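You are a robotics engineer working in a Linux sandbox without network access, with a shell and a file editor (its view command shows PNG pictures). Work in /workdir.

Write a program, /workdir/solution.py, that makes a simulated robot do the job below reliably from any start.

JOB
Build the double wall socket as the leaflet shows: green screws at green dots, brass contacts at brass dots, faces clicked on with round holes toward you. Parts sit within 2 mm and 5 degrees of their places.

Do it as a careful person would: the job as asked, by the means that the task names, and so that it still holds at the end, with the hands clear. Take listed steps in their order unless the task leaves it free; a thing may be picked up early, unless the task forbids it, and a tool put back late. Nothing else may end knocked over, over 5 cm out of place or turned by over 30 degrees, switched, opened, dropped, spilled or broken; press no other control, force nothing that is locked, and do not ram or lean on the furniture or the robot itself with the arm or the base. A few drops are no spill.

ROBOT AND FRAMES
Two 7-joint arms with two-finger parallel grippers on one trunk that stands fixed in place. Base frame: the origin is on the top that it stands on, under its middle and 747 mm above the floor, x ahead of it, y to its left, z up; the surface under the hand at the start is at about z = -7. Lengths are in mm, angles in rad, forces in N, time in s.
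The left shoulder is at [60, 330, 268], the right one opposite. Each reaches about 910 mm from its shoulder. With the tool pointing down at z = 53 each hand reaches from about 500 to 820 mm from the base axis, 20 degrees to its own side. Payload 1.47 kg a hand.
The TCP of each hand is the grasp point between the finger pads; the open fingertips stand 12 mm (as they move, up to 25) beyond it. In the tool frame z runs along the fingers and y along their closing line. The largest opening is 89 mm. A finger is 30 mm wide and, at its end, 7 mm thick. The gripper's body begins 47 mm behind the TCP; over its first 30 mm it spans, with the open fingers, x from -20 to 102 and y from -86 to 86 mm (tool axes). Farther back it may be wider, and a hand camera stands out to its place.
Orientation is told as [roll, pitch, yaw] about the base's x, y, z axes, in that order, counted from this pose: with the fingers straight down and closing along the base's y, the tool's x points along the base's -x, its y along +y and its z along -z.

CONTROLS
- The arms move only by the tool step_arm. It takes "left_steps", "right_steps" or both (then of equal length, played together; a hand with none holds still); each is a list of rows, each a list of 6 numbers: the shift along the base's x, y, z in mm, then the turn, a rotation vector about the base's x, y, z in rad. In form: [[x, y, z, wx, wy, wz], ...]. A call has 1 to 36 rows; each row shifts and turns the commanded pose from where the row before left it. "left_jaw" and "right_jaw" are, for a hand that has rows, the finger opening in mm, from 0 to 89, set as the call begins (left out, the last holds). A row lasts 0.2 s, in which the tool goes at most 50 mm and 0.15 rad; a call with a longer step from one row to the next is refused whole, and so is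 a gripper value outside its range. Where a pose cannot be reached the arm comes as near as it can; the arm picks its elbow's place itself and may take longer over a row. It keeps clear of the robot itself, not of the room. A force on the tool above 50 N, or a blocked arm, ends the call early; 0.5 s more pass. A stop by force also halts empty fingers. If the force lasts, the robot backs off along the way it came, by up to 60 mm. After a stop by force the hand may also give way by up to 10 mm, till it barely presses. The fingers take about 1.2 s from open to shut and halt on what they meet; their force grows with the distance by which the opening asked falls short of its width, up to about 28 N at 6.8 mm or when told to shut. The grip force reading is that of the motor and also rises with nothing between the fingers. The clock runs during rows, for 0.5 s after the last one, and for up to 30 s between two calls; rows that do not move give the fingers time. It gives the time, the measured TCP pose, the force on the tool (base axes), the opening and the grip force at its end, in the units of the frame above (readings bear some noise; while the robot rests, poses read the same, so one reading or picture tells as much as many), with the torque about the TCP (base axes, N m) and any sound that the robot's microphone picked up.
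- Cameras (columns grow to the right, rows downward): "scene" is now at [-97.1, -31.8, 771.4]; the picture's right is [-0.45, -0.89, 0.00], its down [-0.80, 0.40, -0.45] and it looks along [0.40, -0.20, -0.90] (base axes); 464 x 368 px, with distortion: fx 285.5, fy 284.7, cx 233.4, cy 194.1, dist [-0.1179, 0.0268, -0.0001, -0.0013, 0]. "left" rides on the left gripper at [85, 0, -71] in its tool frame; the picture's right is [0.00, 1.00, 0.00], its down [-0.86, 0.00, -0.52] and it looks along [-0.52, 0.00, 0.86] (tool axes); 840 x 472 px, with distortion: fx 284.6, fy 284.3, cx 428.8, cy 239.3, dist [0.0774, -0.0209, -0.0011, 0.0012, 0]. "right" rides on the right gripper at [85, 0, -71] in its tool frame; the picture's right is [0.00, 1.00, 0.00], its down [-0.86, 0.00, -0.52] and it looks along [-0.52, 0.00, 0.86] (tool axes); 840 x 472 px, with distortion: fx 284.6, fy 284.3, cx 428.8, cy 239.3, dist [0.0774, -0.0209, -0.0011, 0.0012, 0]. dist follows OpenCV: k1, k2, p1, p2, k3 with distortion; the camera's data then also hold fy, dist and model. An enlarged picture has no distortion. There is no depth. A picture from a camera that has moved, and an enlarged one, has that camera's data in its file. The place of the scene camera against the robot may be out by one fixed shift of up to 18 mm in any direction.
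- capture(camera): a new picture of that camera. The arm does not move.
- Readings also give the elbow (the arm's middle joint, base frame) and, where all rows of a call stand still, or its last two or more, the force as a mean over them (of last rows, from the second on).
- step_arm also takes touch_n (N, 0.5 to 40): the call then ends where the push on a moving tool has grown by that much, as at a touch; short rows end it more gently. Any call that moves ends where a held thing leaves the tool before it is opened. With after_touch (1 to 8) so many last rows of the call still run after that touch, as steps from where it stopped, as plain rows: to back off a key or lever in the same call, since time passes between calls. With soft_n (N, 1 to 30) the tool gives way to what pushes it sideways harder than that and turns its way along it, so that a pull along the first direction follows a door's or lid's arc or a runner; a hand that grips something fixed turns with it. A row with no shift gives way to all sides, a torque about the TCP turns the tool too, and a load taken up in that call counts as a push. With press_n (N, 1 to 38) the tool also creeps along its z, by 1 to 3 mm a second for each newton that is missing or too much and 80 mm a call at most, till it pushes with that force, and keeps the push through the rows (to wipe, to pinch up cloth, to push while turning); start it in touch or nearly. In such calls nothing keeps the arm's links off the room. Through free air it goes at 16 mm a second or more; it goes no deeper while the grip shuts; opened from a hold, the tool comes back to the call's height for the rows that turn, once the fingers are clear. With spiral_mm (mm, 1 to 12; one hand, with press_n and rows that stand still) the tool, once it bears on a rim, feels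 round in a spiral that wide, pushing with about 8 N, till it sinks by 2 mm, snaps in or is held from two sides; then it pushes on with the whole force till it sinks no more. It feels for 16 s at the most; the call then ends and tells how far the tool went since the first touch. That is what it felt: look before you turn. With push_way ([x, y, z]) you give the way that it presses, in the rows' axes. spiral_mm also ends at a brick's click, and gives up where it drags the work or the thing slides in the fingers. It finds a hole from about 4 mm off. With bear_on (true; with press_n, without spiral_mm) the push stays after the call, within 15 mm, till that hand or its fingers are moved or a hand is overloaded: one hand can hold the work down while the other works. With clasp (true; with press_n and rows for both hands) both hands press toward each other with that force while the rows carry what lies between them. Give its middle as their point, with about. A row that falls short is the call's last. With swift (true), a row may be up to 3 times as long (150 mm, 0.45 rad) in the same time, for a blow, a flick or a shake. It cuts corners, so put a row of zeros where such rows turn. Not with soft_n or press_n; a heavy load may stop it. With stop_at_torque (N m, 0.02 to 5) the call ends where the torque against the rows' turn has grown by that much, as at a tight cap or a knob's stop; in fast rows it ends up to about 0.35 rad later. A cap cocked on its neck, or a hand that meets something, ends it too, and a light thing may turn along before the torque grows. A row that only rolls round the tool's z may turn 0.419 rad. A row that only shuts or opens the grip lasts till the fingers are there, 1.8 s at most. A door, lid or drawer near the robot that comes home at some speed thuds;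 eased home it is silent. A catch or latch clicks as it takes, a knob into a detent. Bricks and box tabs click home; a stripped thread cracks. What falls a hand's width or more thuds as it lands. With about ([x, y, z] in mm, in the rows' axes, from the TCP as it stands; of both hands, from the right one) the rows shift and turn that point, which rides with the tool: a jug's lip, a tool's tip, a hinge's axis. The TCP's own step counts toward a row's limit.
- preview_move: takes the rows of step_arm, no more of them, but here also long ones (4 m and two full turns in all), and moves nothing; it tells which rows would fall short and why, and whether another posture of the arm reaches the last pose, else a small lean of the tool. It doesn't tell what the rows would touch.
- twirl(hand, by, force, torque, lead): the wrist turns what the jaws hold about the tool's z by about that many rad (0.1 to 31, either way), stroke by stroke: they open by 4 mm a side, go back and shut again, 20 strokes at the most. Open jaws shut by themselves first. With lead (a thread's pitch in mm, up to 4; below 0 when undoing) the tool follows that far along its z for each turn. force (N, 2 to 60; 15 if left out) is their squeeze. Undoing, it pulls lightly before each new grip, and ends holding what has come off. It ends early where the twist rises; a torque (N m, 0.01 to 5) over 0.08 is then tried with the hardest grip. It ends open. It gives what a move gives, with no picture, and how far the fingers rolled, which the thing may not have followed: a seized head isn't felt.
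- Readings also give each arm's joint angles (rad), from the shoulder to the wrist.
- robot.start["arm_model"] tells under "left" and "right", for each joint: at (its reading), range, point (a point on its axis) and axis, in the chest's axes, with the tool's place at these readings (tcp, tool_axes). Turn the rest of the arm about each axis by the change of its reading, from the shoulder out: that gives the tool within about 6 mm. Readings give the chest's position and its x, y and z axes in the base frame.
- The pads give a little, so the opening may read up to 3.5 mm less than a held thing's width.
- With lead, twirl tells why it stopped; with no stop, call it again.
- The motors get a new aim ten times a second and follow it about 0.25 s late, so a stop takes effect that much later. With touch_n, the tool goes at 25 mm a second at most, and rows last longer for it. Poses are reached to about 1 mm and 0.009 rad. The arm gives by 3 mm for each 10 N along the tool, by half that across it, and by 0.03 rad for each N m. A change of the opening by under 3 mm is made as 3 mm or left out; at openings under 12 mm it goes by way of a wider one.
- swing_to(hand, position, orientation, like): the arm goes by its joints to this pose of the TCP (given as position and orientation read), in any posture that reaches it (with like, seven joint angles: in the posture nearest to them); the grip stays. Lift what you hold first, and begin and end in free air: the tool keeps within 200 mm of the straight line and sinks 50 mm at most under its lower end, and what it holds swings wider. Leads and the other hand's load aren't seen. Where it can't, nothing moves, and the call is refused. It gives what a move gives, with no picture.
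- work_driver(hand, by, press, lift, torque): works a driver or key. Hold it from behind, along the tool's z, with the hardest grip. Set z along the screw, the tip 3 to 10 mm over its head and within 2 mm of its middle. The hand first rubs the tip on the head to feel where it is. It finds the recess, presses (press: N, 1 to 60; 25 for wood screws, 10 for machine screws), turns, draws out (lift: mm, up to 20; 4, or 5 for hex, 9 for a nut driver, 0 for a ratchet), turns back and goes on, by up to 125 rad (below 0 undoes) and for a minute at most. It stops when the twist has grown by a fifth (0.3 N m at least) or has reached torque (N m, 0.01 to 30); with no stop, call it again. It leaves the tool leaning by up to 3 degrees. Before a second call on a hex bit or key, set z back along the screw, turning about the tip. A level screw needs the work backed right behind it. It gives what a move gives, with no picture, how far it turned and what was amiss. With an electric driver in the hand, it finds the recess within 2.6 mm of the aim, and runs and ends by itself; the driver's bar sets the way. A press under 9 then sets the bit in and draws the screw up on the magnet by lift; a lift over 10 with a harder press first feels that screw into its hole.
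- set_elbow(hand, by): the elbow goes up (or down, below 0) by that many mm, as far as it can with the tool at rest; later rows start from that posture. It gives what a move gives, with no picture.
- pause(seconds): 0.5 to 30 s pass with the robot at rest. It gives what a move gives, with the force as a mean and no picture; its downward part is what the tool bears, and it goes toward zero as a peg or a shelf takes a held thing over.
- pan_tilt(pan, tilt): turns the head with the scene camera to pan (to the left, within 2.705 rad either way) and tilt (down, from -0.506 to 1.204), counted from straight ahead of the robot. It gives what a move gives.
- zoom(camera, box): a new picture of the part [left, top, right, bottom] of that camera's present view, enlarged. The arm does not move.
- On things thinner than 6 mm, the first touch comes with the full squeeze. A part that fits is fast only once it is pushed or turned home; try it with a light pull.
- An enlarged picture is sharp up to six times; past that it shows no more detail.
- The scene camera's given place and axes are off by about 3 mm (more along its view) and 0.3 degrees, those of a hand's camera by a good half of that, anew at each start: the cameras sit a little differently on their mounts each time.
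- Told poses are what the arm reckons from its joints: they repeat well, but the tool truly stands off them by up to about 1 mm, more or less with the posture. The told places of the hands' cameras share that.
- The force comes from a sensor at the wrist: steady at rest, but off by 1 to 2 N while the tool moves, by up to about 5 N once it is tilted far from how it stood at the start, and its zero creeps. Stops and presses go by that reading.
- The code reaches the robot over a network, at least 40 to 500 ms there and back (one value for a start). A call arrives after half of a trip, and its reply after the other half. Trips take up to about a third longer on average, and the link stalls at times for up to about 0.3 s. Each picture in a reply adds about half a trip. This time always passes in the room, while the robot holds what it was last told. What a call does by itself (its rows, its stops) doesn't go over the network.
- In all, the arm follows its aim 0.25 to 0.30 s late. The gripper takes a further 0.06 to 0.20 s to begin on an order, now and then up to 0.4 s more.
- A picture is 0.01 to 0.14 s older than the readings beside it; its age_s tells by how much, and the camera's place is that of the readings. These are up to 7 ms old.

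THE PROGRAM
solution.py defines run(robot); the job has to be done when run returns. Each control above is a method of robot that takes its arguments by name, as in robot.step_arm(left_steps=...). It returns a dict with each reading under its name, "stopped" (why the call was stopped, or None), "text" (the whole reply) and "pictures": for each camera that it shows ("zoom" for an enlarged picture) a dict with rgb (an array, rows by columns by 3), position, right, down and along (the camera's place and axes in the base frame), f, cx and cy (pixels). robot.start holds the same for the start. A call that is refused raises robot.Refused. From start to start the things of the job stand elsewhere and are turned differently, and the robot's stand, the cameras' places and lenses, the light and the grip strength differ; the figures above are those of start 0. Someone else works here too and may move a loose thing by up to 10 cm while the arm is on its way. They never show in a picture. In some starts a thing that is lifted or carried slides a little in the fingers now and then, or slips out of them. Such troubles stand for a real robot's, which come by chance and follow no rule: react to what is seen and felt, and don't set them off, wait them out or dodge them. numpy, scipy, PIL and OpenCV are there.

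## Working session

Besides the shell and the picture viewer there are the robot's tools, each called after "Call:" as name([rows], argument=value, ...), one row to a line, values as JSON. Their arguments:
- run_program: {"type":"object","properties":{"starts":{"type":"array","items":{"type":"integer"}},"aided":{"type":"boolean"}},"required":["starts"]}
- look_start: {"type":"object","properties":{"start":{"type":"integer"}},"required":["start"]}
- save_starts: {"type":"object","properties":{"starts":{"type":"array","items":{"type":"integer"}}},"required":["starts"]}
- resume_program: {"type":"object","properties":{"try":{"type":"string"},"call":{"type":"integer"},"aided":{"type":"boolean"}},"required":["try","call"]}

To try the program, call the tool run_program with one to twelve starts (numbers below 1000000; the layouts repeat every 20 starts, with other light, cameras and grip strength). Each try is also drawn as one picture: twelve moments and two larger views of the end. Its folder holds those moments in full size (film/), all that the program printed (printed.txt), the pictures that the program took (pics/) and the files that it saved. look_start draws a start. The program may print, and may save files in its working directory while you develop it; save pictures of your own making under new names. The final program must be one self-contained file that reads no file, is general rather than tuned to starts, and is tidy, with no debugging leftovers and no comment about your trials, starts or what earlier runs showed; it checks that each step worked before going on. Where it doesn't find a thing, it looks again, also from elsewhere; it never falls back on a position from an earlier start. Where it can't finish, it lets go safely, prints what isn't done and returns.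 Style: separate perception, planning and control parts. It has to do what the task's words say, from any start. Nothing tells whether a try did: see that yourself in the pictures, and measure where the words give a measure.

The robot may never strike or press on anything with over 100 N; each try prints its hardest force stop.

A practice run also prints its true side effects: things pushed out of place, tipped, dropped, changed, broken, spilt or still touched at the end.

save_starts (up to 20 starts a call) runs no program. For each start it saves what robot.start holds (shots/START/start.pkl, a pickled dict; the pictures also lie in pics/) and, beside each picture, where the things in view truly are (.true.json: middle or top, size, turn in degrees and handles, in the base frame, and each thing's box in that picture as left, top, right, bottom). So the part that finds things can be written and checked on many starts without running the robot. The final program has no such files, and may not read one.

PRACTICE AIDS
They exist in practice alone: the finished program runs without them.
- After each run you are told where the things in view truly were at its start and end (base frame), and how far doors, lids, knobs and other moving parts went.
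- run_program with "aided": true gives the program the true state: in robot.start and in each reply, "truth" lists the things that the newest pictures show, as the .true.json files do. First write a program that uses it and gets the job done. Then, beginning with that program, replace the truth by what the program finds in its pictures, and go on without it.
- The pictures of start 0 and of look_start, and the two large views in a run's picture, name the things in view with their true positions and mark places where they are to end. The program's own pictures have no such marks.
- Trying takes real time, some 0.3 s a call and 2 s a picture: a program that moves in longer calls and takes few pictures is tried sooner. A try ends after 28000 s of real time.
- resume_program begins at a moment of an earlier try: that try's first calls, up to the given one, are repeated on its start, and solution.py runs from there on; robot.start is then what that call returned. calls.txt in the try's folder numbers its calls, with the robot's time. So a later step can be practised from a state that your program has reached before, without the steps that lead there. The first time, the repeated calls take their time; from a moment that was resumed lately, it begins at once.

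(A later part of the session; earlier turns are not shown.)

```bash
cd /workdir/dev; cat src/40_plan.py src/60_control.py
```

```text
# ======================================================================================================================
# Planning
# ======================================================================================================================

DOWN = np.diag([-1.0, 1.0, -1.0, 1.0])  # the tool's attitude at zero roll, pitch and yaw
HIGH = 370.0  # at this TCP height the hand clears everything on the table
HEADROOM = 52.0  # over the table, what travels clears the parts and the jig
JOINT_MARGIN = 0.04
TURNS = np.array([0, 1, -1, 2, -2, 3, -3, 4]) * PI / 4

# Spheres (centre, radius) round the gripper's body and camera, in the tool frame.
HAND_SPHERES = np.array([(0, 0, -72, 28), (0, 50, -62, 28), (0, -50, -62, 28), (45, 0, -78, 28), (80, 0, -72, 30),
                         (0, 0, -120, 50), (0, 0, -185, 46)], float)


def tool_pose(place, yaw, lean=(0, 0)):
    """The tool pointing down, turned by yaw, then leant by a level rotation vector."""
    return pose(place, (*lean, 0)) @ flat_pose((0, 0, 0), yaw) @ DOWN


def yaw_and_lean(tool):
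    lean = unit(np.cross(UP, -tool[:3, 2])) * tilt_of(tool @ DOWN)
    return yaw_of(pose(turn=-lean) @ tool @ DOWN), lean[:2]


def backed_off(tool, rise):
    """The tool drawn back along its fingers until it is that much higher."""
    return tool @ pose((0, 0, rise / tool[2, 2]))


def line(start, goal, step, turn_step):
    """Evenly spaced poses after start up to goal."""
    shift, turn = origin(goal) - origin(start), turn_between(start, goal)
    count = max(1, int(np.ceil(max(np.linalg.norm(shift) / step, np.linalg.norm(turn) / turn_step))))
    attitude = shifted(start, -origin(start))
    return [pose(origin(start) + shift * share, turn * share) @ attitude for share in np.arange(1, count + 1) / count]


class Chain:
    """The kinematics of one arm."""

    def __init__(self, start, hand):
        model = start["arm_model"][hand]
        chest = frame_of(start["chest position"], start["chest axes"])
        self.home = np.array(model["at"])
        self.low, self.high = np.array(model["range"]).T
        self.points = apply(chest, model["point"])
        self.axes = unit(model["axis"]) @ chest[:3, :3].T
        self.tool = chest @ frame_of(model["tcp"], model["tool_axes"])
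        self.cross = np.cross(np.eye(3), self.axes[:, None])
        self.base = self.points[0, :2]
        self.sense = -np.sign(self.axes[0, 2])  # the two arms count their upright joints in opposite ways

    def forward(self, angles):
        """The tool pose, and a point on each joint's axis with its direction."""
        change = (angles - self.home)[:, None, None]
        turns = np.eye(3) + np.sin(change) * self.cross + (1 - np.cos(change)) * self.cross @ self.cross
        frame, points, axes = np.eye(4), np.empty((7, 3)), np.empty((7, 3))
        turn, shift = frame[:3, :3], frame[:3, 3]
        for joint in range(7):
            points[joint], axes[joint] = turn @ self.points[joint] + shift, turn @ self.axes[joint]
            turn[:] = turn @ turns[joint]
            shift[:] = points[joint] - turn @ self.points[joint]
        return frame @ self.tool, points, axes

    def solve(self, angles, goal):
        """The posture that reaches goal with the least joint motion, or None if that leaves a joint's range."""
        for _ in range(25):
            tool, points, axes = self.forward(angles)
            miss = np.r_[(origin(goal) - origin(tool)) / 300, turn_between(tool, goal)]
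            if np.abs(miss).max() < 2e-3:
                return angles if self.slack(angles) > 0 else None
            jacobian = np.vstack([np.cross(axes, origin(tool) - points).T / 300, axes.T])
            step = jacobian.T @ np.linalg.solve(jacobian @ jacobian.T + 1e-3 * np.eye(6), miss)
            angles = angles + step / max(1, np.abs(step).max() / 0.4)
        return None

    def slack(self, angles):
        return min((angles - self.low).min(), (self.high - angles).min())

    def bearing(self, tool):
        """Distance and direction of the tool from the arm's base."""
        offset = origin(tool)[:2] - self.base
        return np.linalg.norm(offset), np.arctan2(offset[1], offset[0])

    def natural(self, goal):
        """The posture with the elbow up that reaches goal, or None."""
        direction = self.bearing(goal @ pose((0, 0, -200)))[1]
        wrist = wrap(yaw_and_lean(goal)[0] - direction - PI)
        angles = self.solve(np.array([-self.sense * direction, 0, 0, 2.2, 0, 1, self.sense * wrist]), goal)
        return angles if angles is not None and self.slack(angles) > JOINT_MARGIN else None


def column_distance(points, place, heights):
    """Distances of points from an upright line segment."""
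    return np.hypot(np.linalg.norm(points[:, :2] - place, axis=1), points[:, 2] - np.clip(points[:, 2], *heights))


def arm_clearance(bench, chain, angles):
    """The least room between the arm and the table, the leaflets, the mast and the two arms' columns."""
    tool, joints, _ = chain.forward(angles)
    hand = np.vstack([apply(tool, HAND_SPHERES[:, :3]), joints[5]])
    centres = np.vstack([hand, np.linspace(joints[3], joints[5], 5)[:-1]])
    radii = np.r_[HAND_SPHERES[:, 3], [48] * 5]
    other_base = chain.base * [1, -1]
    distances = [centres[:, 2] - bench.table - 22, column_distance(centres, (0, 0), (0, 800)) - 45,
                 column_distance(centres, other_base, (0, 200)) - 52, column_distance(centres, other_base, (230, 560)) - 80,
                 *[shape.distance(apply(inverse(place), centres)) - 8 for shape, place in bench.tall_bodies()]]
    distances += [JIG_SPACE.distance(apply(inverse(jig.pose), centres)) for jig in bench.all_of(JIG)]
    own_column = column_distance(hand, chain.base, (0, 280)) - 52 - radii[:len(hand)]
    return min((np.array(distances) - radii).min(), own_column.min())


def trace(bench, chain, angles, path, load=None):
    """The posture at the end of a path, or None if the arm or its load (points in the tool frame) can't follow it."""
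    least = min(0.0, arm_clearance(bench, chain, angles) - 2)
    for tool in path:
        angles = chain.solve(angles, tool)
        if angles is None or arm_clearance(bench, chain, angles) < least:
            return None
        if load is not None and load_clearance(bench, chain, apply(tool, load)) < 0:
            return None
    return angles


def load_clearance(bench, chain, points):
    columns = [column_distance(points, place, (0, 300)).min() - 52 for place in (chain.base, chain.base * [1, -1], (0, 0))]
    return min(*columns, *[shape.distance(apply(inverse(place), points)).min() - 4 for shape, place in bench.tall_bodies()])


def crossings(chain, angles, start, goal):
    """Ways from start to goal, straight and curved round the arm's base; the wrist turns the way that it has room."""
    (yaw, lean), (last_yaw, last_lean) = yaw_and_lean(start), yaw_and_lean(goal)
    (radius, direction), (last_radius, last_direction) = chain.bearing(start), chain.bearing(goal)
    wrist = chain.sense * angles[6] - (last_direction - direction)
    spin = wrap(wrist + last_yaw - yaw) - wrist
    count = 2 + int(max(gap(start, goal)[0] / 45, abs(spin) / 0.3, np.linalg.norm(last_lean - lean) / 0.15))
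    shares = np.arange(1, count + 1) / count
    straight = origin(start) + np.outer(shares, origin(goal) - origin(start))
    directions = direction + shares * (last_direction - direction)
    for bulge in (None, 0, 90, -90):
        places = straight.copy()
        if bulge is not None:
            radii = radius + shares * (last_radius - radius) + bulge * np.sin(PI * shares)
            places[:, :2] = chain.base + radii[:, None] * np.c_[np.cos(directions), np.sin(directions)]
        yield [tool_pose(place, yaw + share * spin, lean + share * (last_lean - lean))
               for place, share in zip(places, shares)]


def direct_routes(bench, chain, angles, start, goal, load):
    """Clear paths between two poses over the work, lowest first, each with the posture it ends in."""
    for level in (None, 190.0, HIGH):
        ends = [tool if level is None else at_height(tool, max(level, tool[2, 3])) for tool in (start, goal)]
        for crossing in crossings(chain, angles, *ends):
            crossing = [raised(tool, max(0, bench.table + HEADROOM - 3 - apply(tool, load)[:, 2].min()))
                        for tool in [ends[0], *crossing]]
            path = [*line(start, crossing[0], 60, 0.3), *crossing[1:], *line(crossing[-1], goal, 60, 0.3)]
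            last = trace(bench, chain, angles, path, load)
            if last is not None:
                yield path, last


def routes(bench, chain, angles, start, goal, load):
    """A few direct paths, then detours by way of open places in front of the arm."""
    for path, _ in itertools.islice(direct_routes(bench, chain, angles, start, goal, load), 0, 9, 2):
        yield path
    for share, end in itertools.product((0.3, 1.0), (start, goal)):
        halt = tool_pose((chain.base[0] + 290, share * chain.base[1], 240), yaw_and_lean(end)[0])
        for path, posture in itertools.islice(direct_routes(bench, chain, angles, start, halt, load), 1):
            for rest, _ in itertools.islice(direct_routes(bench, chain, posture, halt, goal, load), 1):
                yield path + rest
# ======================================================================================================================
# Control
# ======================================================================================================================

class Setback(Exception):
    """A step went wrong in a way that another try may mend."""


class Arm:
    """Moves one arm, works its gripper and takes pictures with its camera."""

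    def __init__(self, robot, bench, hand):
        self.robot, self.bench, self.hand = robot, bench, hand
        self.side = 1 if hand == "left" else -1
        self.chain = Chain(robot.start, hand)
        self.snapped = False  # whether something has been heard to snap since this was last cleared
        self.read(robot.start)
        self.aim = self.tool  # the commanded pose, on which the next rows build
        self.unloaded = self.force  # the force as last read in free air
        self.lens = robot.capture(camera=hand)["pictures"][hand]
        self.mount = inverse(self.tool) @ camera_pose(self.lens)
        self.correction = np.eye(4)  # from the told to the true camera
        self.parked = self.calibrated = False

    def read(self, reply):
        def reading(name):
            return np.array(reply[f"{self.hand}_{name}"], float)

        self.tool = pose(reading("position"), Rotation.from_euler("xyz", reading("orientation")).as_rotvec()) @ DOWN
        self.angles, self.force, self.opening = reading("joint angles"), reading("ft_force"), float(reading("opening"))
        self.snapped |= "snap" in str(reply.get("heard"))

    def rows(self, path):
        """The steps along a path, in whole tenths of a millimetre and thousandths of a radian, so that none is lost."""
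        rows, reached = [], self.aim
        for goal in path:
            shift, turn = (origin(goal) - origin(reached)).round(1), turn_between(reached, goal).round(3)
            rows.append([*map(float, shift), *map(float, turn)])
            reached = pose(origin(reached) + shift, turn) @ shifted(reached, -origin(reached))
        return {f"{self.hand}_steps": rows}, reached

    def can_follow(self, path):
        """Asks the robot whether it reaches these poses without meeting itself."""
        path = path[::-1][::1 + len(path) // 36][::-1]
        try:
            return "short" not in self.robot.preview_move(**self.rows(path)[0])["text"]
        except self.robot.Refused:
            return False

    def step(self, path, **options):
        """Plays poses as rows and tells why they ended early, if they did."""
        for first in range(0, len(path), 36):
            (rows, reached), start = self.rows(path[first:first + 36]), self.aim
            reply = self.robot.step_arm(**rows, **options)
            self.read(reply)
            self.aim = reached
            if reply["stopped"]:
                way = unit(origin(self.aim) - origin(start))
                on_line = shifted(self.aim, way * (way @ (origin(self.tool) - origin(self.aim))))
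                self.aim = on_line if "row's line" in reply["stopped"] and near(on_line, self.tool) else self.tool
                return reply["stopped"]
        return None

    def follow(self, path, step=35.0, turn_step=0.14):
        """Moves through free air."""
        poses = [tool for start, goal in zip([self.aim, *path], path) for tool in line(start, goal, step, turn_step)]
        for _ in range(3):
            stopped = self.step([*poses, path[-1]])
            if stopped:
                raise Setback(stopped)
            if near(self.tool, self.aim):
                self.unloaded = self.force
                return
            self.aim = self.tool
            poses = line(self.aim, path[-1], step, turn_step)
        raise Setback(f"the {self.hand} arm falls short of a pose")

    def feel(self, *legs, force=4.0):
        """Moves along legs (goal, length of a row) until it touches something; tells whether it did."""
        starts = [self.aim, *[goal for goal, _ in legs]]
        stopped = self.step([tool for start, (goal, step) in zip(starts, legs) for tool in line(start, goal, step, 0.03)],
                            touch_n=force)
        if stopped and "as was asked" not in stopped:
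            raise Setback(stopped)
        return bool(stopped)

    def settle(self, goal):
        """Creeps to goal, and learns from where the tool ends how far the reckoned aim has drifted."""
        self.follow([goal], 1.0, 0.01)
        self.aim = shifted(self.aim, 0.5 * (origin(self.tool) - origin(self.aim)))

    def press(self, most, lowest=-np.inf):
        """From a touch, goes down step by step, giving way sideways, up to a force, a height or a snap."""
        for _ in range(20):
            push = self.force - self.unloaded
            if self.snapped or push[2] > most - 4 or self.tool[2, 3] < lowest:
                return
            self.step([shifted(self.aim, [*np.clip(0.22 * push[:2], -1, 1), -1.3])])

    def wait(self):
        self.step([self.aim] * 5)

    def set_jaw(self, opening):
        self.step([self.aim], **{f"{self.hand}_jaw": float(np.clip(opening, 0, 89))})

    def open_wide(self):
        if self.opening < 85:
            self.set_jaw(89)

    def swing(self, goal, like):
        orientation = Rotation.from_matrix((goal @ DOWN)[:3, :3]).as_euler("xyz")
        reply = self.robot.swing_to(hand=self.hand, position=origin(goal).tolist(), orientation=orientation.tolist(),
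                                    like=like.tolist())
        self.read(reply)
        self.aim = self.tool
        if reply["stopped"]:
            raise Setback(reply["stopped"])

    def straighten(self):
        """Brings the elbow back up where long moves have let it wander."""
        like = self.chain.natural(self.aim)
        if like is not None and 0.25 < np.abs(like - self.angles).max() < 2:
            postures = np.linspace(self.angles, like, 7)
            if all(arm_clearance(self.bench, self.chain, angles) > 0 and self.chain.forward(angles)[0][2, 3]
                   > min(self.tool[2, 3] - 4, self.bench.table + 100) for angles in postures):
                with suppress(self.robot.Refused):
                    self.swing(self.aim, like)

    def travel(self, goal, load=None, then=()):
        """Goes over the work to goal if that, and the poses to follow then, can be reached; tells whether it went."""
        tips = finger_shape(self.opening, False).corners
        step, load = (46.0, tips) if load is None else (25.0, np.vstack([tips, load]))
        for path in routes(self.bench, self.chain, self.angles, self.aim, goal, load):
            if self.can_follow([*path, *then]):
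                self.parked = False
                self.follow(path, step)
                return True
        return False

    def park(self):
        """Goes up and out to its own side, where it is out of the other arm's way."""
        goal = tool_pose((self.chain.base[0] + 60, self.chain.base[1] + self.side * 380, HIGH), -self.side * PI / 2)
        if not self.parked and not self.travel(goal):
            raise Setback(f"the {self.hand} arm finds no way to its side")
        self.parked = True

    def view(self, box=None):
        """An undistorted picture of the whole field of view, or of a box in it."""
        box = box or [0, 0, *self.lens["rgb"].shape[1::-1]]
        picture = self.robot.zoom(camera=self.hand, box=box)["pictures"]["zoom"]
        return View(picture, camera_pose(picture) @ self.correction, [(finger_shape(self.opening), self.tool)])

    def close_up(self, points, margin=0.0):
        """An enlarged picture that holds these points with a margin round them."""
        points = (points[:, None] + block(margin, margin, [0])).reshape(-1, 3)
        return self.view(zoom_box(self.lens, apply(inverse(self.tool @ self.mount), points)))

    def calibrate(self):
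        """Finds from the fingers' outlines how the camera truly sits on the gripper."""
        errors = []
        for opening in (30, 50, 70, 89):
            self.set_jaw(opening)
            self.step([self.aim])
            fingers = finger_shape(self.opening, False)
            view = self.close_up(apply(self.tool, fingers.corners))
            view.screens = []
            fit = fit_pose(view, fingers, Guess(self.tool, (2.5, 2.5, 2.5, 0.003, 0.003, 0.003)))
            if fit.support > 0.3:
                errors.append(twist_of(inverse(view.camera) @ self.tool @ FINGER_SKIN @ inverse(fit.pose) @ view.camera))
        if errors:
            self.correction = pose(*np.median(errors, axis=0).reshape(2, 3))
            self.mount = self.mount @ self.correction
            self.calibrated = True


class Team:
    """The two arms. One works while the other waits at its own side."""

    def __init__(self, robot, bench):
        self.arm, self.idle = [Arm(robot, bench, hand) for hand in ("left", "right")]

    @property
    def chains(self):
        return {arm.hand: arm.chain for arm in (self.arm, self.idle)}

    def rise(self):
        """Lifts both hands over everything; the one that is nearer to the middle is to work first."""
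        self.arm, self.idle = sorted((self.arm, self.idle), key=lambda arm: arm.side * arm.tool[1, 3])
        for arm in (self.arm, self.idle):
            with suppress(Setback):
                arm.follow([at_height(arm.aim, max(HIGH, arm.aim[2, 3]))])

    def use(self, hand):
        if hand != self.arm.hand:
            self.arm, self.idle = self.idle, self.arm
        self.idle.park()
        return self.arm


def near(first, second):
    """Whether two tool poses agree as well as the arm can hold a pose."""
    distance, angle = gap(first, second)
    return distance < 2.2 and angle < 0.022
```

```bash
cd /workdir/dev; cat src/30_find.py
```

```text
def ramp(values, low, high):
    return np.clip((values - low) / (high - low), 0, 1)


def distance_from(mask):
    return cv2.distanceTransform((mask == 0).astype(np.uint8), cv2.DIST_L2, 5)


def tones(view):
    """For each colour class, how much each pixel belongs to it. Brightness is taken against the blue table's."""
    red, green, blue = cv2.split(view.smooth)
    warmth = (red - blue) / (red + blue + 10)
    table = ramp(warmth, -0.26, -0.44) * ramp(blue - green, 0, 8)
    level = (red + green + blue) / 3 / (np.median(blue[table > 0.9]) if (table > 0.9).mean() > 0.01 else 130)
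    lit, plain = ramp(level, 0.1, 0.25), (1 - table) * ramp(warmth, 0.33, 0.23)
    ink = cv2.morphologyEx(level, cv2.MORPH_BLACKHAT, np.ones((9, 9))) * plain
    return {"table": table,
            "plain": plain,
            "dark": plain * ramp(level, 1.1, 0.6),
            "light": plain * ramp(level, 0.55, 0.9),
            "grey": plain * ramp(warmth, 0.14, 0.06) * ramp(level, 1.65, 1.35),
            "print": plain * ramp(cv2.blur(ink, (41, 41)), 0.03, 0.06),
            "warm": lit * ramp(warmth, 0.13, 0.25),
            "golden": ramp(warmth, 0.0, 0.6),
            "silver": ramp(warmth, 0.6, 0.0),
            "brass": np.maximum(ramp(warmth, 0.0, 0.2), ramp(level, 1.15, 1.4)),
            "green": ramp((green - red) / (green + red + 10), 0.06, 0.2) * ramp(green - 0.75 * blue, 0, 8)}


def level_grid(low, high, cell):
    """Points (row, column, 3) at zero height, with x along the columns and y along the rows."""
    return np.dstack(np.meshgrid(np.arange(low[0], high[0], cell), np.arange(low[1], high[1], cell), [0.0]))


CELL = 2.0
UPRIGHT = 0


@lru_cache(maxsize=None)
def resting_poses(shape):
    """The ways a shape can lie on a level top at zero height, with its middle over the origin; upright comes first."""
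    planes = np.unique(ConvexHull(shape.corners).equations.round(3), axis=0)
    downs = [-UP]
    for plane in planes:
        height = -(plane[:3] @ shape.middle + plane[3])
        others = planes[planes[:, :3] @ plane[:3] < 0.95]
        margins = -(others @ [*(shape.middle + height * plane[:3]), 1])
        steady = (margins > 0.09 * height * np.linalg.norm(np.cross(others[:, :3], plane[:3]), axis=1)).all()
        if steady and (np.array(downs) @ plane[:3]).max() < 0.95:
            downs.append(plane[:3])
    poses = [pose(turn=Rotation.align_vectors([-UP], [down])[0].as_rotvec()) @ pose(-shape.middle) for down in downs]
    return [raised(place, -apply(place, shape.corners)[:, 2].min()) for place in poses]


def nearest_rest(shape, place):
    return int(np.argmax([place[2, :3] @ rest[2, :3] for rest in resting_poses(shape)]))


def turned(shape, place, turn):
    """The pose turned about the shape's middle by a rotation vector in base axes."""
    middle = apply(place, shape.middle)
    return pose(middle, turn) @ shifted(place, -middle)


def set_down(shape, place, floor, eye):
    """The pose laid on its nearest resting side and slid along the line of sight until it lies on a floor."""
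    up = place[:3, :3] @ resting_poses(shape)[nearest_rest(shape, place)][2, :3]
    place = turned(shape, place, unit(np.cross(up, UP)) * np.arccos(min(up[2], 1)))
    sight = apply(place, shape.middle) - eye
    return shifted(place, sight * (floor - apply(place, shape.corners)[:, 2].min()) / sight[2])


@lru_cache(maxsize=None)
def stencil(shape):
    """Two heights, and the masks of a shape's plan at these heights and of a band round it."""
    reach = CELL * np.ceil((shape.radius + 8) / CELL)
    grid = level_grid((-reach, -reach), (reach + 1, reach + 1), CELL)
    bottom = shape.corners[:, 2].min()
    heights = np.linspace(0.4, np.ptp(shape.corners[:, 2]) - 0.4, 20)
    solid = np.array([shape.distance(grid.reshape(-1, 3) + UP * (bottom + height)) < 0.5 for height in heights])
    solid = solid.reshape(20, *grid.shape[:2])
    outside = distance_from(solid.any(0)) * CELL
    masks = [solid[:3].any(0), solid[-4:].any(0), (outside > 2.5) & (outside < 7.5)]
    return (heights[1], heights[-2]), [(mask / mask.sum()).astype(np.float32) for mask in masks]


def spot(view, kind, floor):
    """Rough poses at which the colours in a picture fit a thing that stands upright at this height, the best first."""
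    shape, eye = kind.shape, origin(view.camera)
    heights, masks = stencil(shape)
    rows, columns = view.rgb.shape[:2]
    ground = view.on_level([(0, 0), (columns, 0), (0, rows), (columns, rows)], floor)[:, :2]
    reach = 1.15 * (eye[2] - floor) + shape.radius
    grid = level_grid(np.maximum(ground.min(0), eye[:2] - reach), np.minimum(ground.max(0), eye[:2] + reach), CELL)
    low, high = [view.tone(kind.tone, grid + UP * (floor + height)) for height in heights]
    layers = [0.5 * low, 0.5 * high, -np.minimum(low, high)]
    yaws = np.arange(0, 180, 7.5)
    turns = [cv2.getRotationMatrix2D((len(masks[0]) // 2,) * 2, -yaw, 1) for yaw in yaws]
    scores = np.array([sum(cv2.filter2D(layer, -1, cv2.warpAffine(mask, turn, mask.shape))
                           for layer, mask in zip(layers, masks)) for turn in turns])
    best = scores.max(0) * view.contains(view.project(grid + UP * floor))
    found = []
    while best.max() > 0.55 and len(found) < 12:
        cell = np.unravel_index(best.argmax(), best.shape)
        yaw = np.radians(yaws[scores[:, cell[0], cell[1]].argmax()])
        found.append(flat_pose(grid[cell] + UP * floor, yaw) @ resting_poses(shape)[UPRIGHT])
        best[level_gap(grid, grid[cell]) < 0.7 * shape.radius] = 0
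    return found


class Trawl:
    """A search for a thing that may lie on any side and on top of others, by its lines and colour in a picture.

    Lines that known bodies account for count less. Each attitude is laid on a few tiles and slid across them.
    """
    WAYS = 12  # directions of lines that are told apart
    TILE = 55.0

    def __init__(self, view, kind, centre, bodies):
        self.view, self.shape, self.centre = view, kind.shape, centre
        self.scale = view.focal / np.linalg.norm(centre - origin(view.camera))
        self.stride = max(1, round(1.8 * self.scale))
        self.half = int(0.55 * self.TILE * self.scale / self.stride) + 1
        tone = (view.tones[kind.tone] + view.tones[kind.proof]) / 2
        maps = np.array([*self.line_maps(bodies), tone - 0.7 * cv2.blur(tone, (int(50 * self.scale),) * 2)])
        size = 2 * self.half + 1
        maps = np.pad(maps[:, ::self.stride, ::self.stride], ((0, 0), (size, size), (size, size)))
        self.windows = np.lib.stride_tricks.sliding_window_view(maps, (size, size), (1, 2))

    def way_of(self, dx, dy):
        return np.arctan2(dy, dx) * self.WAYS / PI

    def line_maps(self, bodies):
        """For each direction, how near each pixel is to a line that runs that way."""
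        view = self.view
        strongest = np.argmax(np.hypot(*view.slopes), axis=-1)[..., None]
        gain = 40 / (view.grain + 0.012 * view.smooth.mean(-1))
        dx, dy = [np.take_along_axis(slope, strongest, -1)[..., 0] * gain for slope in view.slopes]
        lines, ways = cv2.Canny(dx.astype(np.int16), dy.astype(np.int16), 40, 80, L2gradient=True) > 0, self.way_of(-dy, dx)
        strokes = np.empty((0, 2, 2))
        for shape, place in bodies:
            points, tangents = shape.edges
            ends = view.project(apply(place, np.stack([points - 1.5 * tangents, points + 1.5 * tangents], axis=1)))
            strokes = np.vstack([strokes, ends[view.sees(apply(place, points), bodies)]])
        maps = []
        for way in range(self.WAYS):
            mask = lines & (np.abs(np.sin((ways - way) * PI / self.WAYS)) < 0.2)
            like = np.abs(np.sin((self.way_of(*(strokes[:, 1] - strokes[:, 0]).T) - way) * PI / self.WAYS)) < 0.4
            new = cv2.polylines(mask.astype(np.uint8), strokes[like].round().astype(np.int32), False, 0, round(2 * self.scale) + 1)
            maps.append(sum(weight * np.exp(-0.5 * np.minimum(distance_from(found) / (1.6 * self.scale), 8) ** 2)
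                            for weight, found in ((0.4, mask), (0.6, new))))
        return np.float32(maps - 0.4 * np.mean(maps, axis=0))

    def slide(self, place, points, tangents):
        """The best score of the shape, which shows these line points, within the tile round a pose, and the pose."""
        view = self.view
        pixels = view.project(apply(place, points))
        along = view.project(apply(place, points + tangents)) - pixels
        ways = self.way_of(*along.T).round().astype(int) % self.WAYS
        apart = np.unique((pixels // (4 * self.scale)) @ [1e2, 1e6] + ways, return_index=True)[1]
        apart = apart[np.linalg.norm(along[apart], axis=1) > 0.5 * self.scale]
        pixels = np.vstack([pixels[apart], view.project(apply(place, self.shape.surface[0][:20]))])
        cells = np.clip((pixels / self.stride).round().astype(int) + self.half + 1, 0, np.array(self.windows.shape[2:0:-1]) - 1)
        weights = np.float32([1 / (len(apart) + 15)] * len(apart) + [0.011] * 20)
        scores = np.tensordot(weights, self.windows[[*ways[apart], *[self.WAYS] * 20], cells[:, 1], cells[:, 0]], 1)
        shift = (np.array(np.unravel_index(scores.argmax(), scores.shape)[::-1]) - self.half) * self.stride
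        middle = apply(place, self.shape.middle)
        return scores.max(), shifted(place, view.on_level(view.project(middle) + shift, middle[2]) - middle)

    def catch(self, rolls):
        """Rough poses of the shape as it lies rolled by one of these angles, each after its score."""
        view, shape, found = self.view, self.shape, []
        points, tangents = [np.random.default_rng(0).permutation(table)[:240] for table in shape.edges]
        tiles = view.project(self.centre) + block((-1, 0, 1), (-1, 0, 1), [0])[:, :2] * self.TILE * self.scale
        bare = cv2.blur(view.tones["table"], (int(1.2 * self.TILE * self.scale),) * 2)
        tiles = tiles[look_up(bare, tiles[None])[0] < 0.985]
        for roll, yaw in itertools.product(rolls, np.arange(0, 2 * PI, 4.5 / shape.radius)):
            lying = flat_pose((0, 0, 0), yaw) @ pose(turn=(roll, 0, 0)) @ pose(-shape.middle)
            lying = raised(lying, -apply(lying, shape.corners)[:, 2].min())
            for tile in tiles:
                places = [shifted(lying, view.on_level(tile, self.centre[2] + height)) for height in (3, 22)]
                seen = ~shape.hides(apply(inverse(places[0]), origin(view.camera)), points)
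                found += [self.slide(place, points[seen], tangents[seen]) for place in places]
        return sorted(found, key=lambda item: -item[0])[:1000]


def clusters(view, shape, found):
    """Sorts scored poses by where they show in a picture. Gives for each place its best score and a few unlike poses."""
    probes = np.vstack([shape.middle, shape.surface[0][:40]])
    groups = []
    for score, place in found:
        plan = view.on_level(view.project(apply(place, probes)), 0.0)
        group = next((group for group in groups if level_gap(group[2][0][0], plan[0]) < 12), None)
        if group is None:
            groups.append((score, [place], [plan]))
        elif len(group[1]) < 8 and level_gap(plan, group[2]).max(1).min() > 4:
            group[1].append(place)
            group[2].append(plan)
    return [group[:2] for group in groups]


def tone_share(view, tone, shape, place, bodies):
    """How much what is seen of a shape is of a colour class."""
    points, normals = shape.surface
    points = apply(place, points[:600])
    facing = (normals[:600] @ place[:3, :3].T * unit(origin(view.camera) - points)).sum(1)
    weights = np.maximum(facing, 0) * view.sees(points, [*bodies, (shape, place)])
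    return float(view.tone(tone, points[None])[0] @ weights / max(weights.sum(), 1e-6))


def mark_evidence(view, kind, place):
    """From -1 to 1: whether the part's mark is seen where this pose puts it rather than where half a turn would."""
    if kind.mark is None or tilt_of(place) > 0.6:
        return 0.5
    tone, points = kind.mark
    points = (np.array(points)[:, None] + block(0.7, 0.7, [0])).reshape(-1, 3)
    here, there = [view.tone(tone, apply(place @ flat_pose((0, 0, 0), yaw), points)[None]).mean() for yaw in (0, PI)]
    return float(here - there)


def fit_lying(view, kind, guess, floor, bodies):
    """Fits a thing that most likely rests on this floor. A contact is too small for a picture to tell its distance."""
    if floor is None:
        return fit_pose(view, kind.shape, guess, bodies)
    x, y, *_, yaw = guess.spread
    resting = Guess(set_down(kind.shape, guess.pose, floor, origin(view.camera)),
                    (x, y, 0.1 if kind in CONTACTS else 0.6, 0.002, 0.002, yaw))
    return fit_either(view, kind.shape, resting, guess, bodies)


def looks_right(view, kind, fit, bodies, known):
    """Whether outline, colour and mark are those of this kind. Less is asked of a thing that is known to lie there."""
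    tone, share, mark = (kind.tone, 0.25, -0.2) if known else (kind.proof, 0.5, 0.2)
    return (fit.support > (0.38 if kind is TRAY else 0.5) and fit.count > 60 and mark_evidence(view, kind, fit.pose) > mark
            and tone_share(view, tone, kind.shape, fit.pose, bodies) > share)


def recognise(view, kind, guesses, floor, bodies, known=False):
    """The fit of a thing of this kind that explains most of what is seen about these guesses, or None."""
    fits = [fit_lying(view, kind, guess, floor, bodies) for guess in guesses]
    return max((fit for fit in fits if looks_right(view, kind, fit, bodies, known)),
               key=lambda fit: (fit.support - 0.3) * fit.count ** 0.5, default=None)


def find_leaflets(view, table):
    """The poses of the leaflets in a picture: printed white sheets that rise from the table along a straight edge."""
    grid = level_grid((250, -1200), (950, 900), 6.0) + UP * table
    foot = grid[view.tone("table", grid - [5, 0, 0]) * view.tone("light", grid + [5, 0, 0]) > 0.5]
    foot = foot[::1 + len(foot) // 500]
    across = np.linspace(-200, 200, 11)
    probes = [("table", [(-10, y, 0) for y in across]), ("light", [(4, y, 7) for y in across]),
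              ("table", [(4, y, 7) for y in (-240, -225, 225, 240)]),
              ("print", [(0.56 * z, y, z) for y in across[1::2] for z in (50, 125, 200)])]
    places = np.array([flat_pose(point, yaw) for point in foot for yaw in np.linspace(-0.6, 0.6, 31)]).reshape(-1, 4, 4)
    if not len(places):
        return []
    scores = np.ones(len(places))
    for tone, points in probes:
        points = np.array(points) @ places[:, :3, :3].transpose(0, 2, 1) + places[:, None, :3, 3]
        scores *= np.where(view.contains(view.project(points)), view.tone(tone, points), 0.75).mean(1)
    found = []
    while scores.max() > 0.45:
        found.append(places[scores.argmax()])
        scores[np.linalg.norm(places[:, :3, 3] - origin(found[-1]), axis=1) < 350] = 0
    return found


@dataclass(eq=False)
class Thing:
    kind: Kind
    pose: np.ndarray
    step: Step = None  # in which it has been built in

    @property
    def body(self):
        return self.kind.shape, self.pose

    @property
    def middle(self):
        return apply(self.pose, self.kind.shape.middle)

    @property
    def corners(self):
        return apply(self.pose, self.kind.shape.corners)

    def plan_gaps(self, points):
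        """How far each point is from the thing's outline as seen from above; negative within it."""
        sides = ConvexHull(self.corners[:, :2]).equations
        return (np.atleast_2d(points)[:, :2] @ sides[:, :2].T + sides[:, 2]).max(1)

    def plan_gap(self, points):
        return self.plan_gaps(points).min()


class Bench:
    """What is known of the table and the things on it."""
    CORNERS = (-150, -900), (800, 900)
    LEVELS = (0, 10, 20)  # heights over the table at which empty space is mapped

    def __init__(self):
        self.table = -6.0  # a first guess, until the jig has been measured
        self.leaflets, self.things = [], []
        self.last_seen = {}  # for a kind, where one of its parts was lost, until that has been taken again
        self.misses = []  # the (hand, tool pose) of the grasps that have failed since the last good one
        self.grid = level_grid(*self.CORNERS, CELL)
        self.empty = np.zeros((len(self.LEVELS), *self.grid.shape[:2]), bool)

    def all_of(self, kind):
        return [thing for thing in self.things if thing.kind is kind]

    def loose(self, kind):
        return [thing for thing in self.all_of(kind) if not thing.step]

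    def built_in(self):
        return [thing for thing in self.things if thing.step]

    def missing(self):
        return [kind for kind, count in KIT.items() if len(self.all_of(kind)) < count]

    def to_do(self):
        return [step for step in STEPS if all(thing.step is not step for thing in self.things)]

    @property
    def jig(self):
        return self.all_of(JIG)[0]

    def tray_under(self, thing):
        return next((tray for tray in self.all_of(TRAY) if thing.kind in CONTACTS and tray.plan_gap(thing.middle) < 0), None)

    def floor_under(self, thing):
        """The height that a thing most likely rests at. The jig has none: it is what tells the table's height."""
        tray = self.tray_under(thing)
        return tray.pose[2, 3] if tray else None if thing.kind is JIG else self.table

    def round(self, thing, reach=60.0):
        """The (shape, pose) of the other things round a thing."""
        return [other.body for other in self.things
                if other is not thing and level_gap(other.middle, thing.middle) < reach + other.kind.shape.radius]

    def put(self, thing, place):
        """Gives a thing a new pose; what lies in the jig or the tray goes along."""
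        change = place @ inverse(thing.pose)
        for other in [other for other in self.things if self.tray_under(other) is thing or other.step and thing.kind is JIG]:
            other.pose = change @ other.pose
        thing.pose = place
        if thing.kind is JIG:
            self.table = apply(place, (0, 0, JIG.shape.corners[:, 2].min()))[2]

    def ground(self, thing, eye):
        """Slides a thing along the line of sight until it rests on what is known to be under it, if that is near."""
        step = unit(eye - thing.middle) * 0.5
        points = np.vstack([thing.corners, apply(thing.pose, thing.kind.shape.surface[0][:300])])
        for count in range(-10, 60):
            moved = points + count * step
            gaps = [shape.distance(apply(inverse(place), moved)).min() for shape, place in self.round(thing)]
            if min([moved[:, 2].min() - self.table, *gaps]) > -0.5:
                thing.pose = shifted(thing.pose, count * step) if count > -10 else thing.pose
                return

    def lose(self, thing):
        self.things.remove(thing)
        self.last_seen.setdefault(thing.kind, thing.middle)

    def forget_loose(self):
        self.things = self.all_of(JIG) + self.built_in()

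    def tall_bodies(self):
        """The leaflets, and the wall that runs behind them square to the jig."""
        bodies = [(LEAFLET, place) for place in self.leaflets]
        for jig in self.all_of(JIG) if bodies else ():
            behind = max(apply(inverse(jig.pose) @ place, LEAFLET.corners)[:, 0].max() for place in self.leaflets)
            bodies.append((WALL, jig.pose @ pose((behind, 0, 0))))
        return bodies

    def note_surroundings(self, view):
        """Maps the space through which this picture shows the table, and keeps the leaflets that don't stand in it."""
        for empty, level in zip(self.empty, self.LEVELS):
            points = self.grid + UP * (self.table + level)
            steep = level_gap(points, origin(view.camera)) < 1.2 * (view.camera[2, 3] - self.table)
            empty |= steep & (view.tone("table", points) > 0.7)
        self.leaflets += [place for place in find_leaflets(view, self.table)
                          if all(gap(place, known)[0] > 25 for known in self.leaflets)]
        room, footprint = self.room(), level_grid((40, -150), (180, 160), 20).reshape(-1, 3)
        self.leaflets = [place for place in self.leaflets if np.mean(room(apply(place, footprint)) > 0) < 0.15]

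    def room(self):
        """A function that gives for points their level distance from all that isn't bare table; negative on that."""
        bare = self.empty.all(0)
        distances = (distance_from(~bare) - distance_from(bare)) * CELL
        return lambda points: look_up(distances, (points[None, :, :2] - self.CORNERS[0]) / CELL)[0]
```

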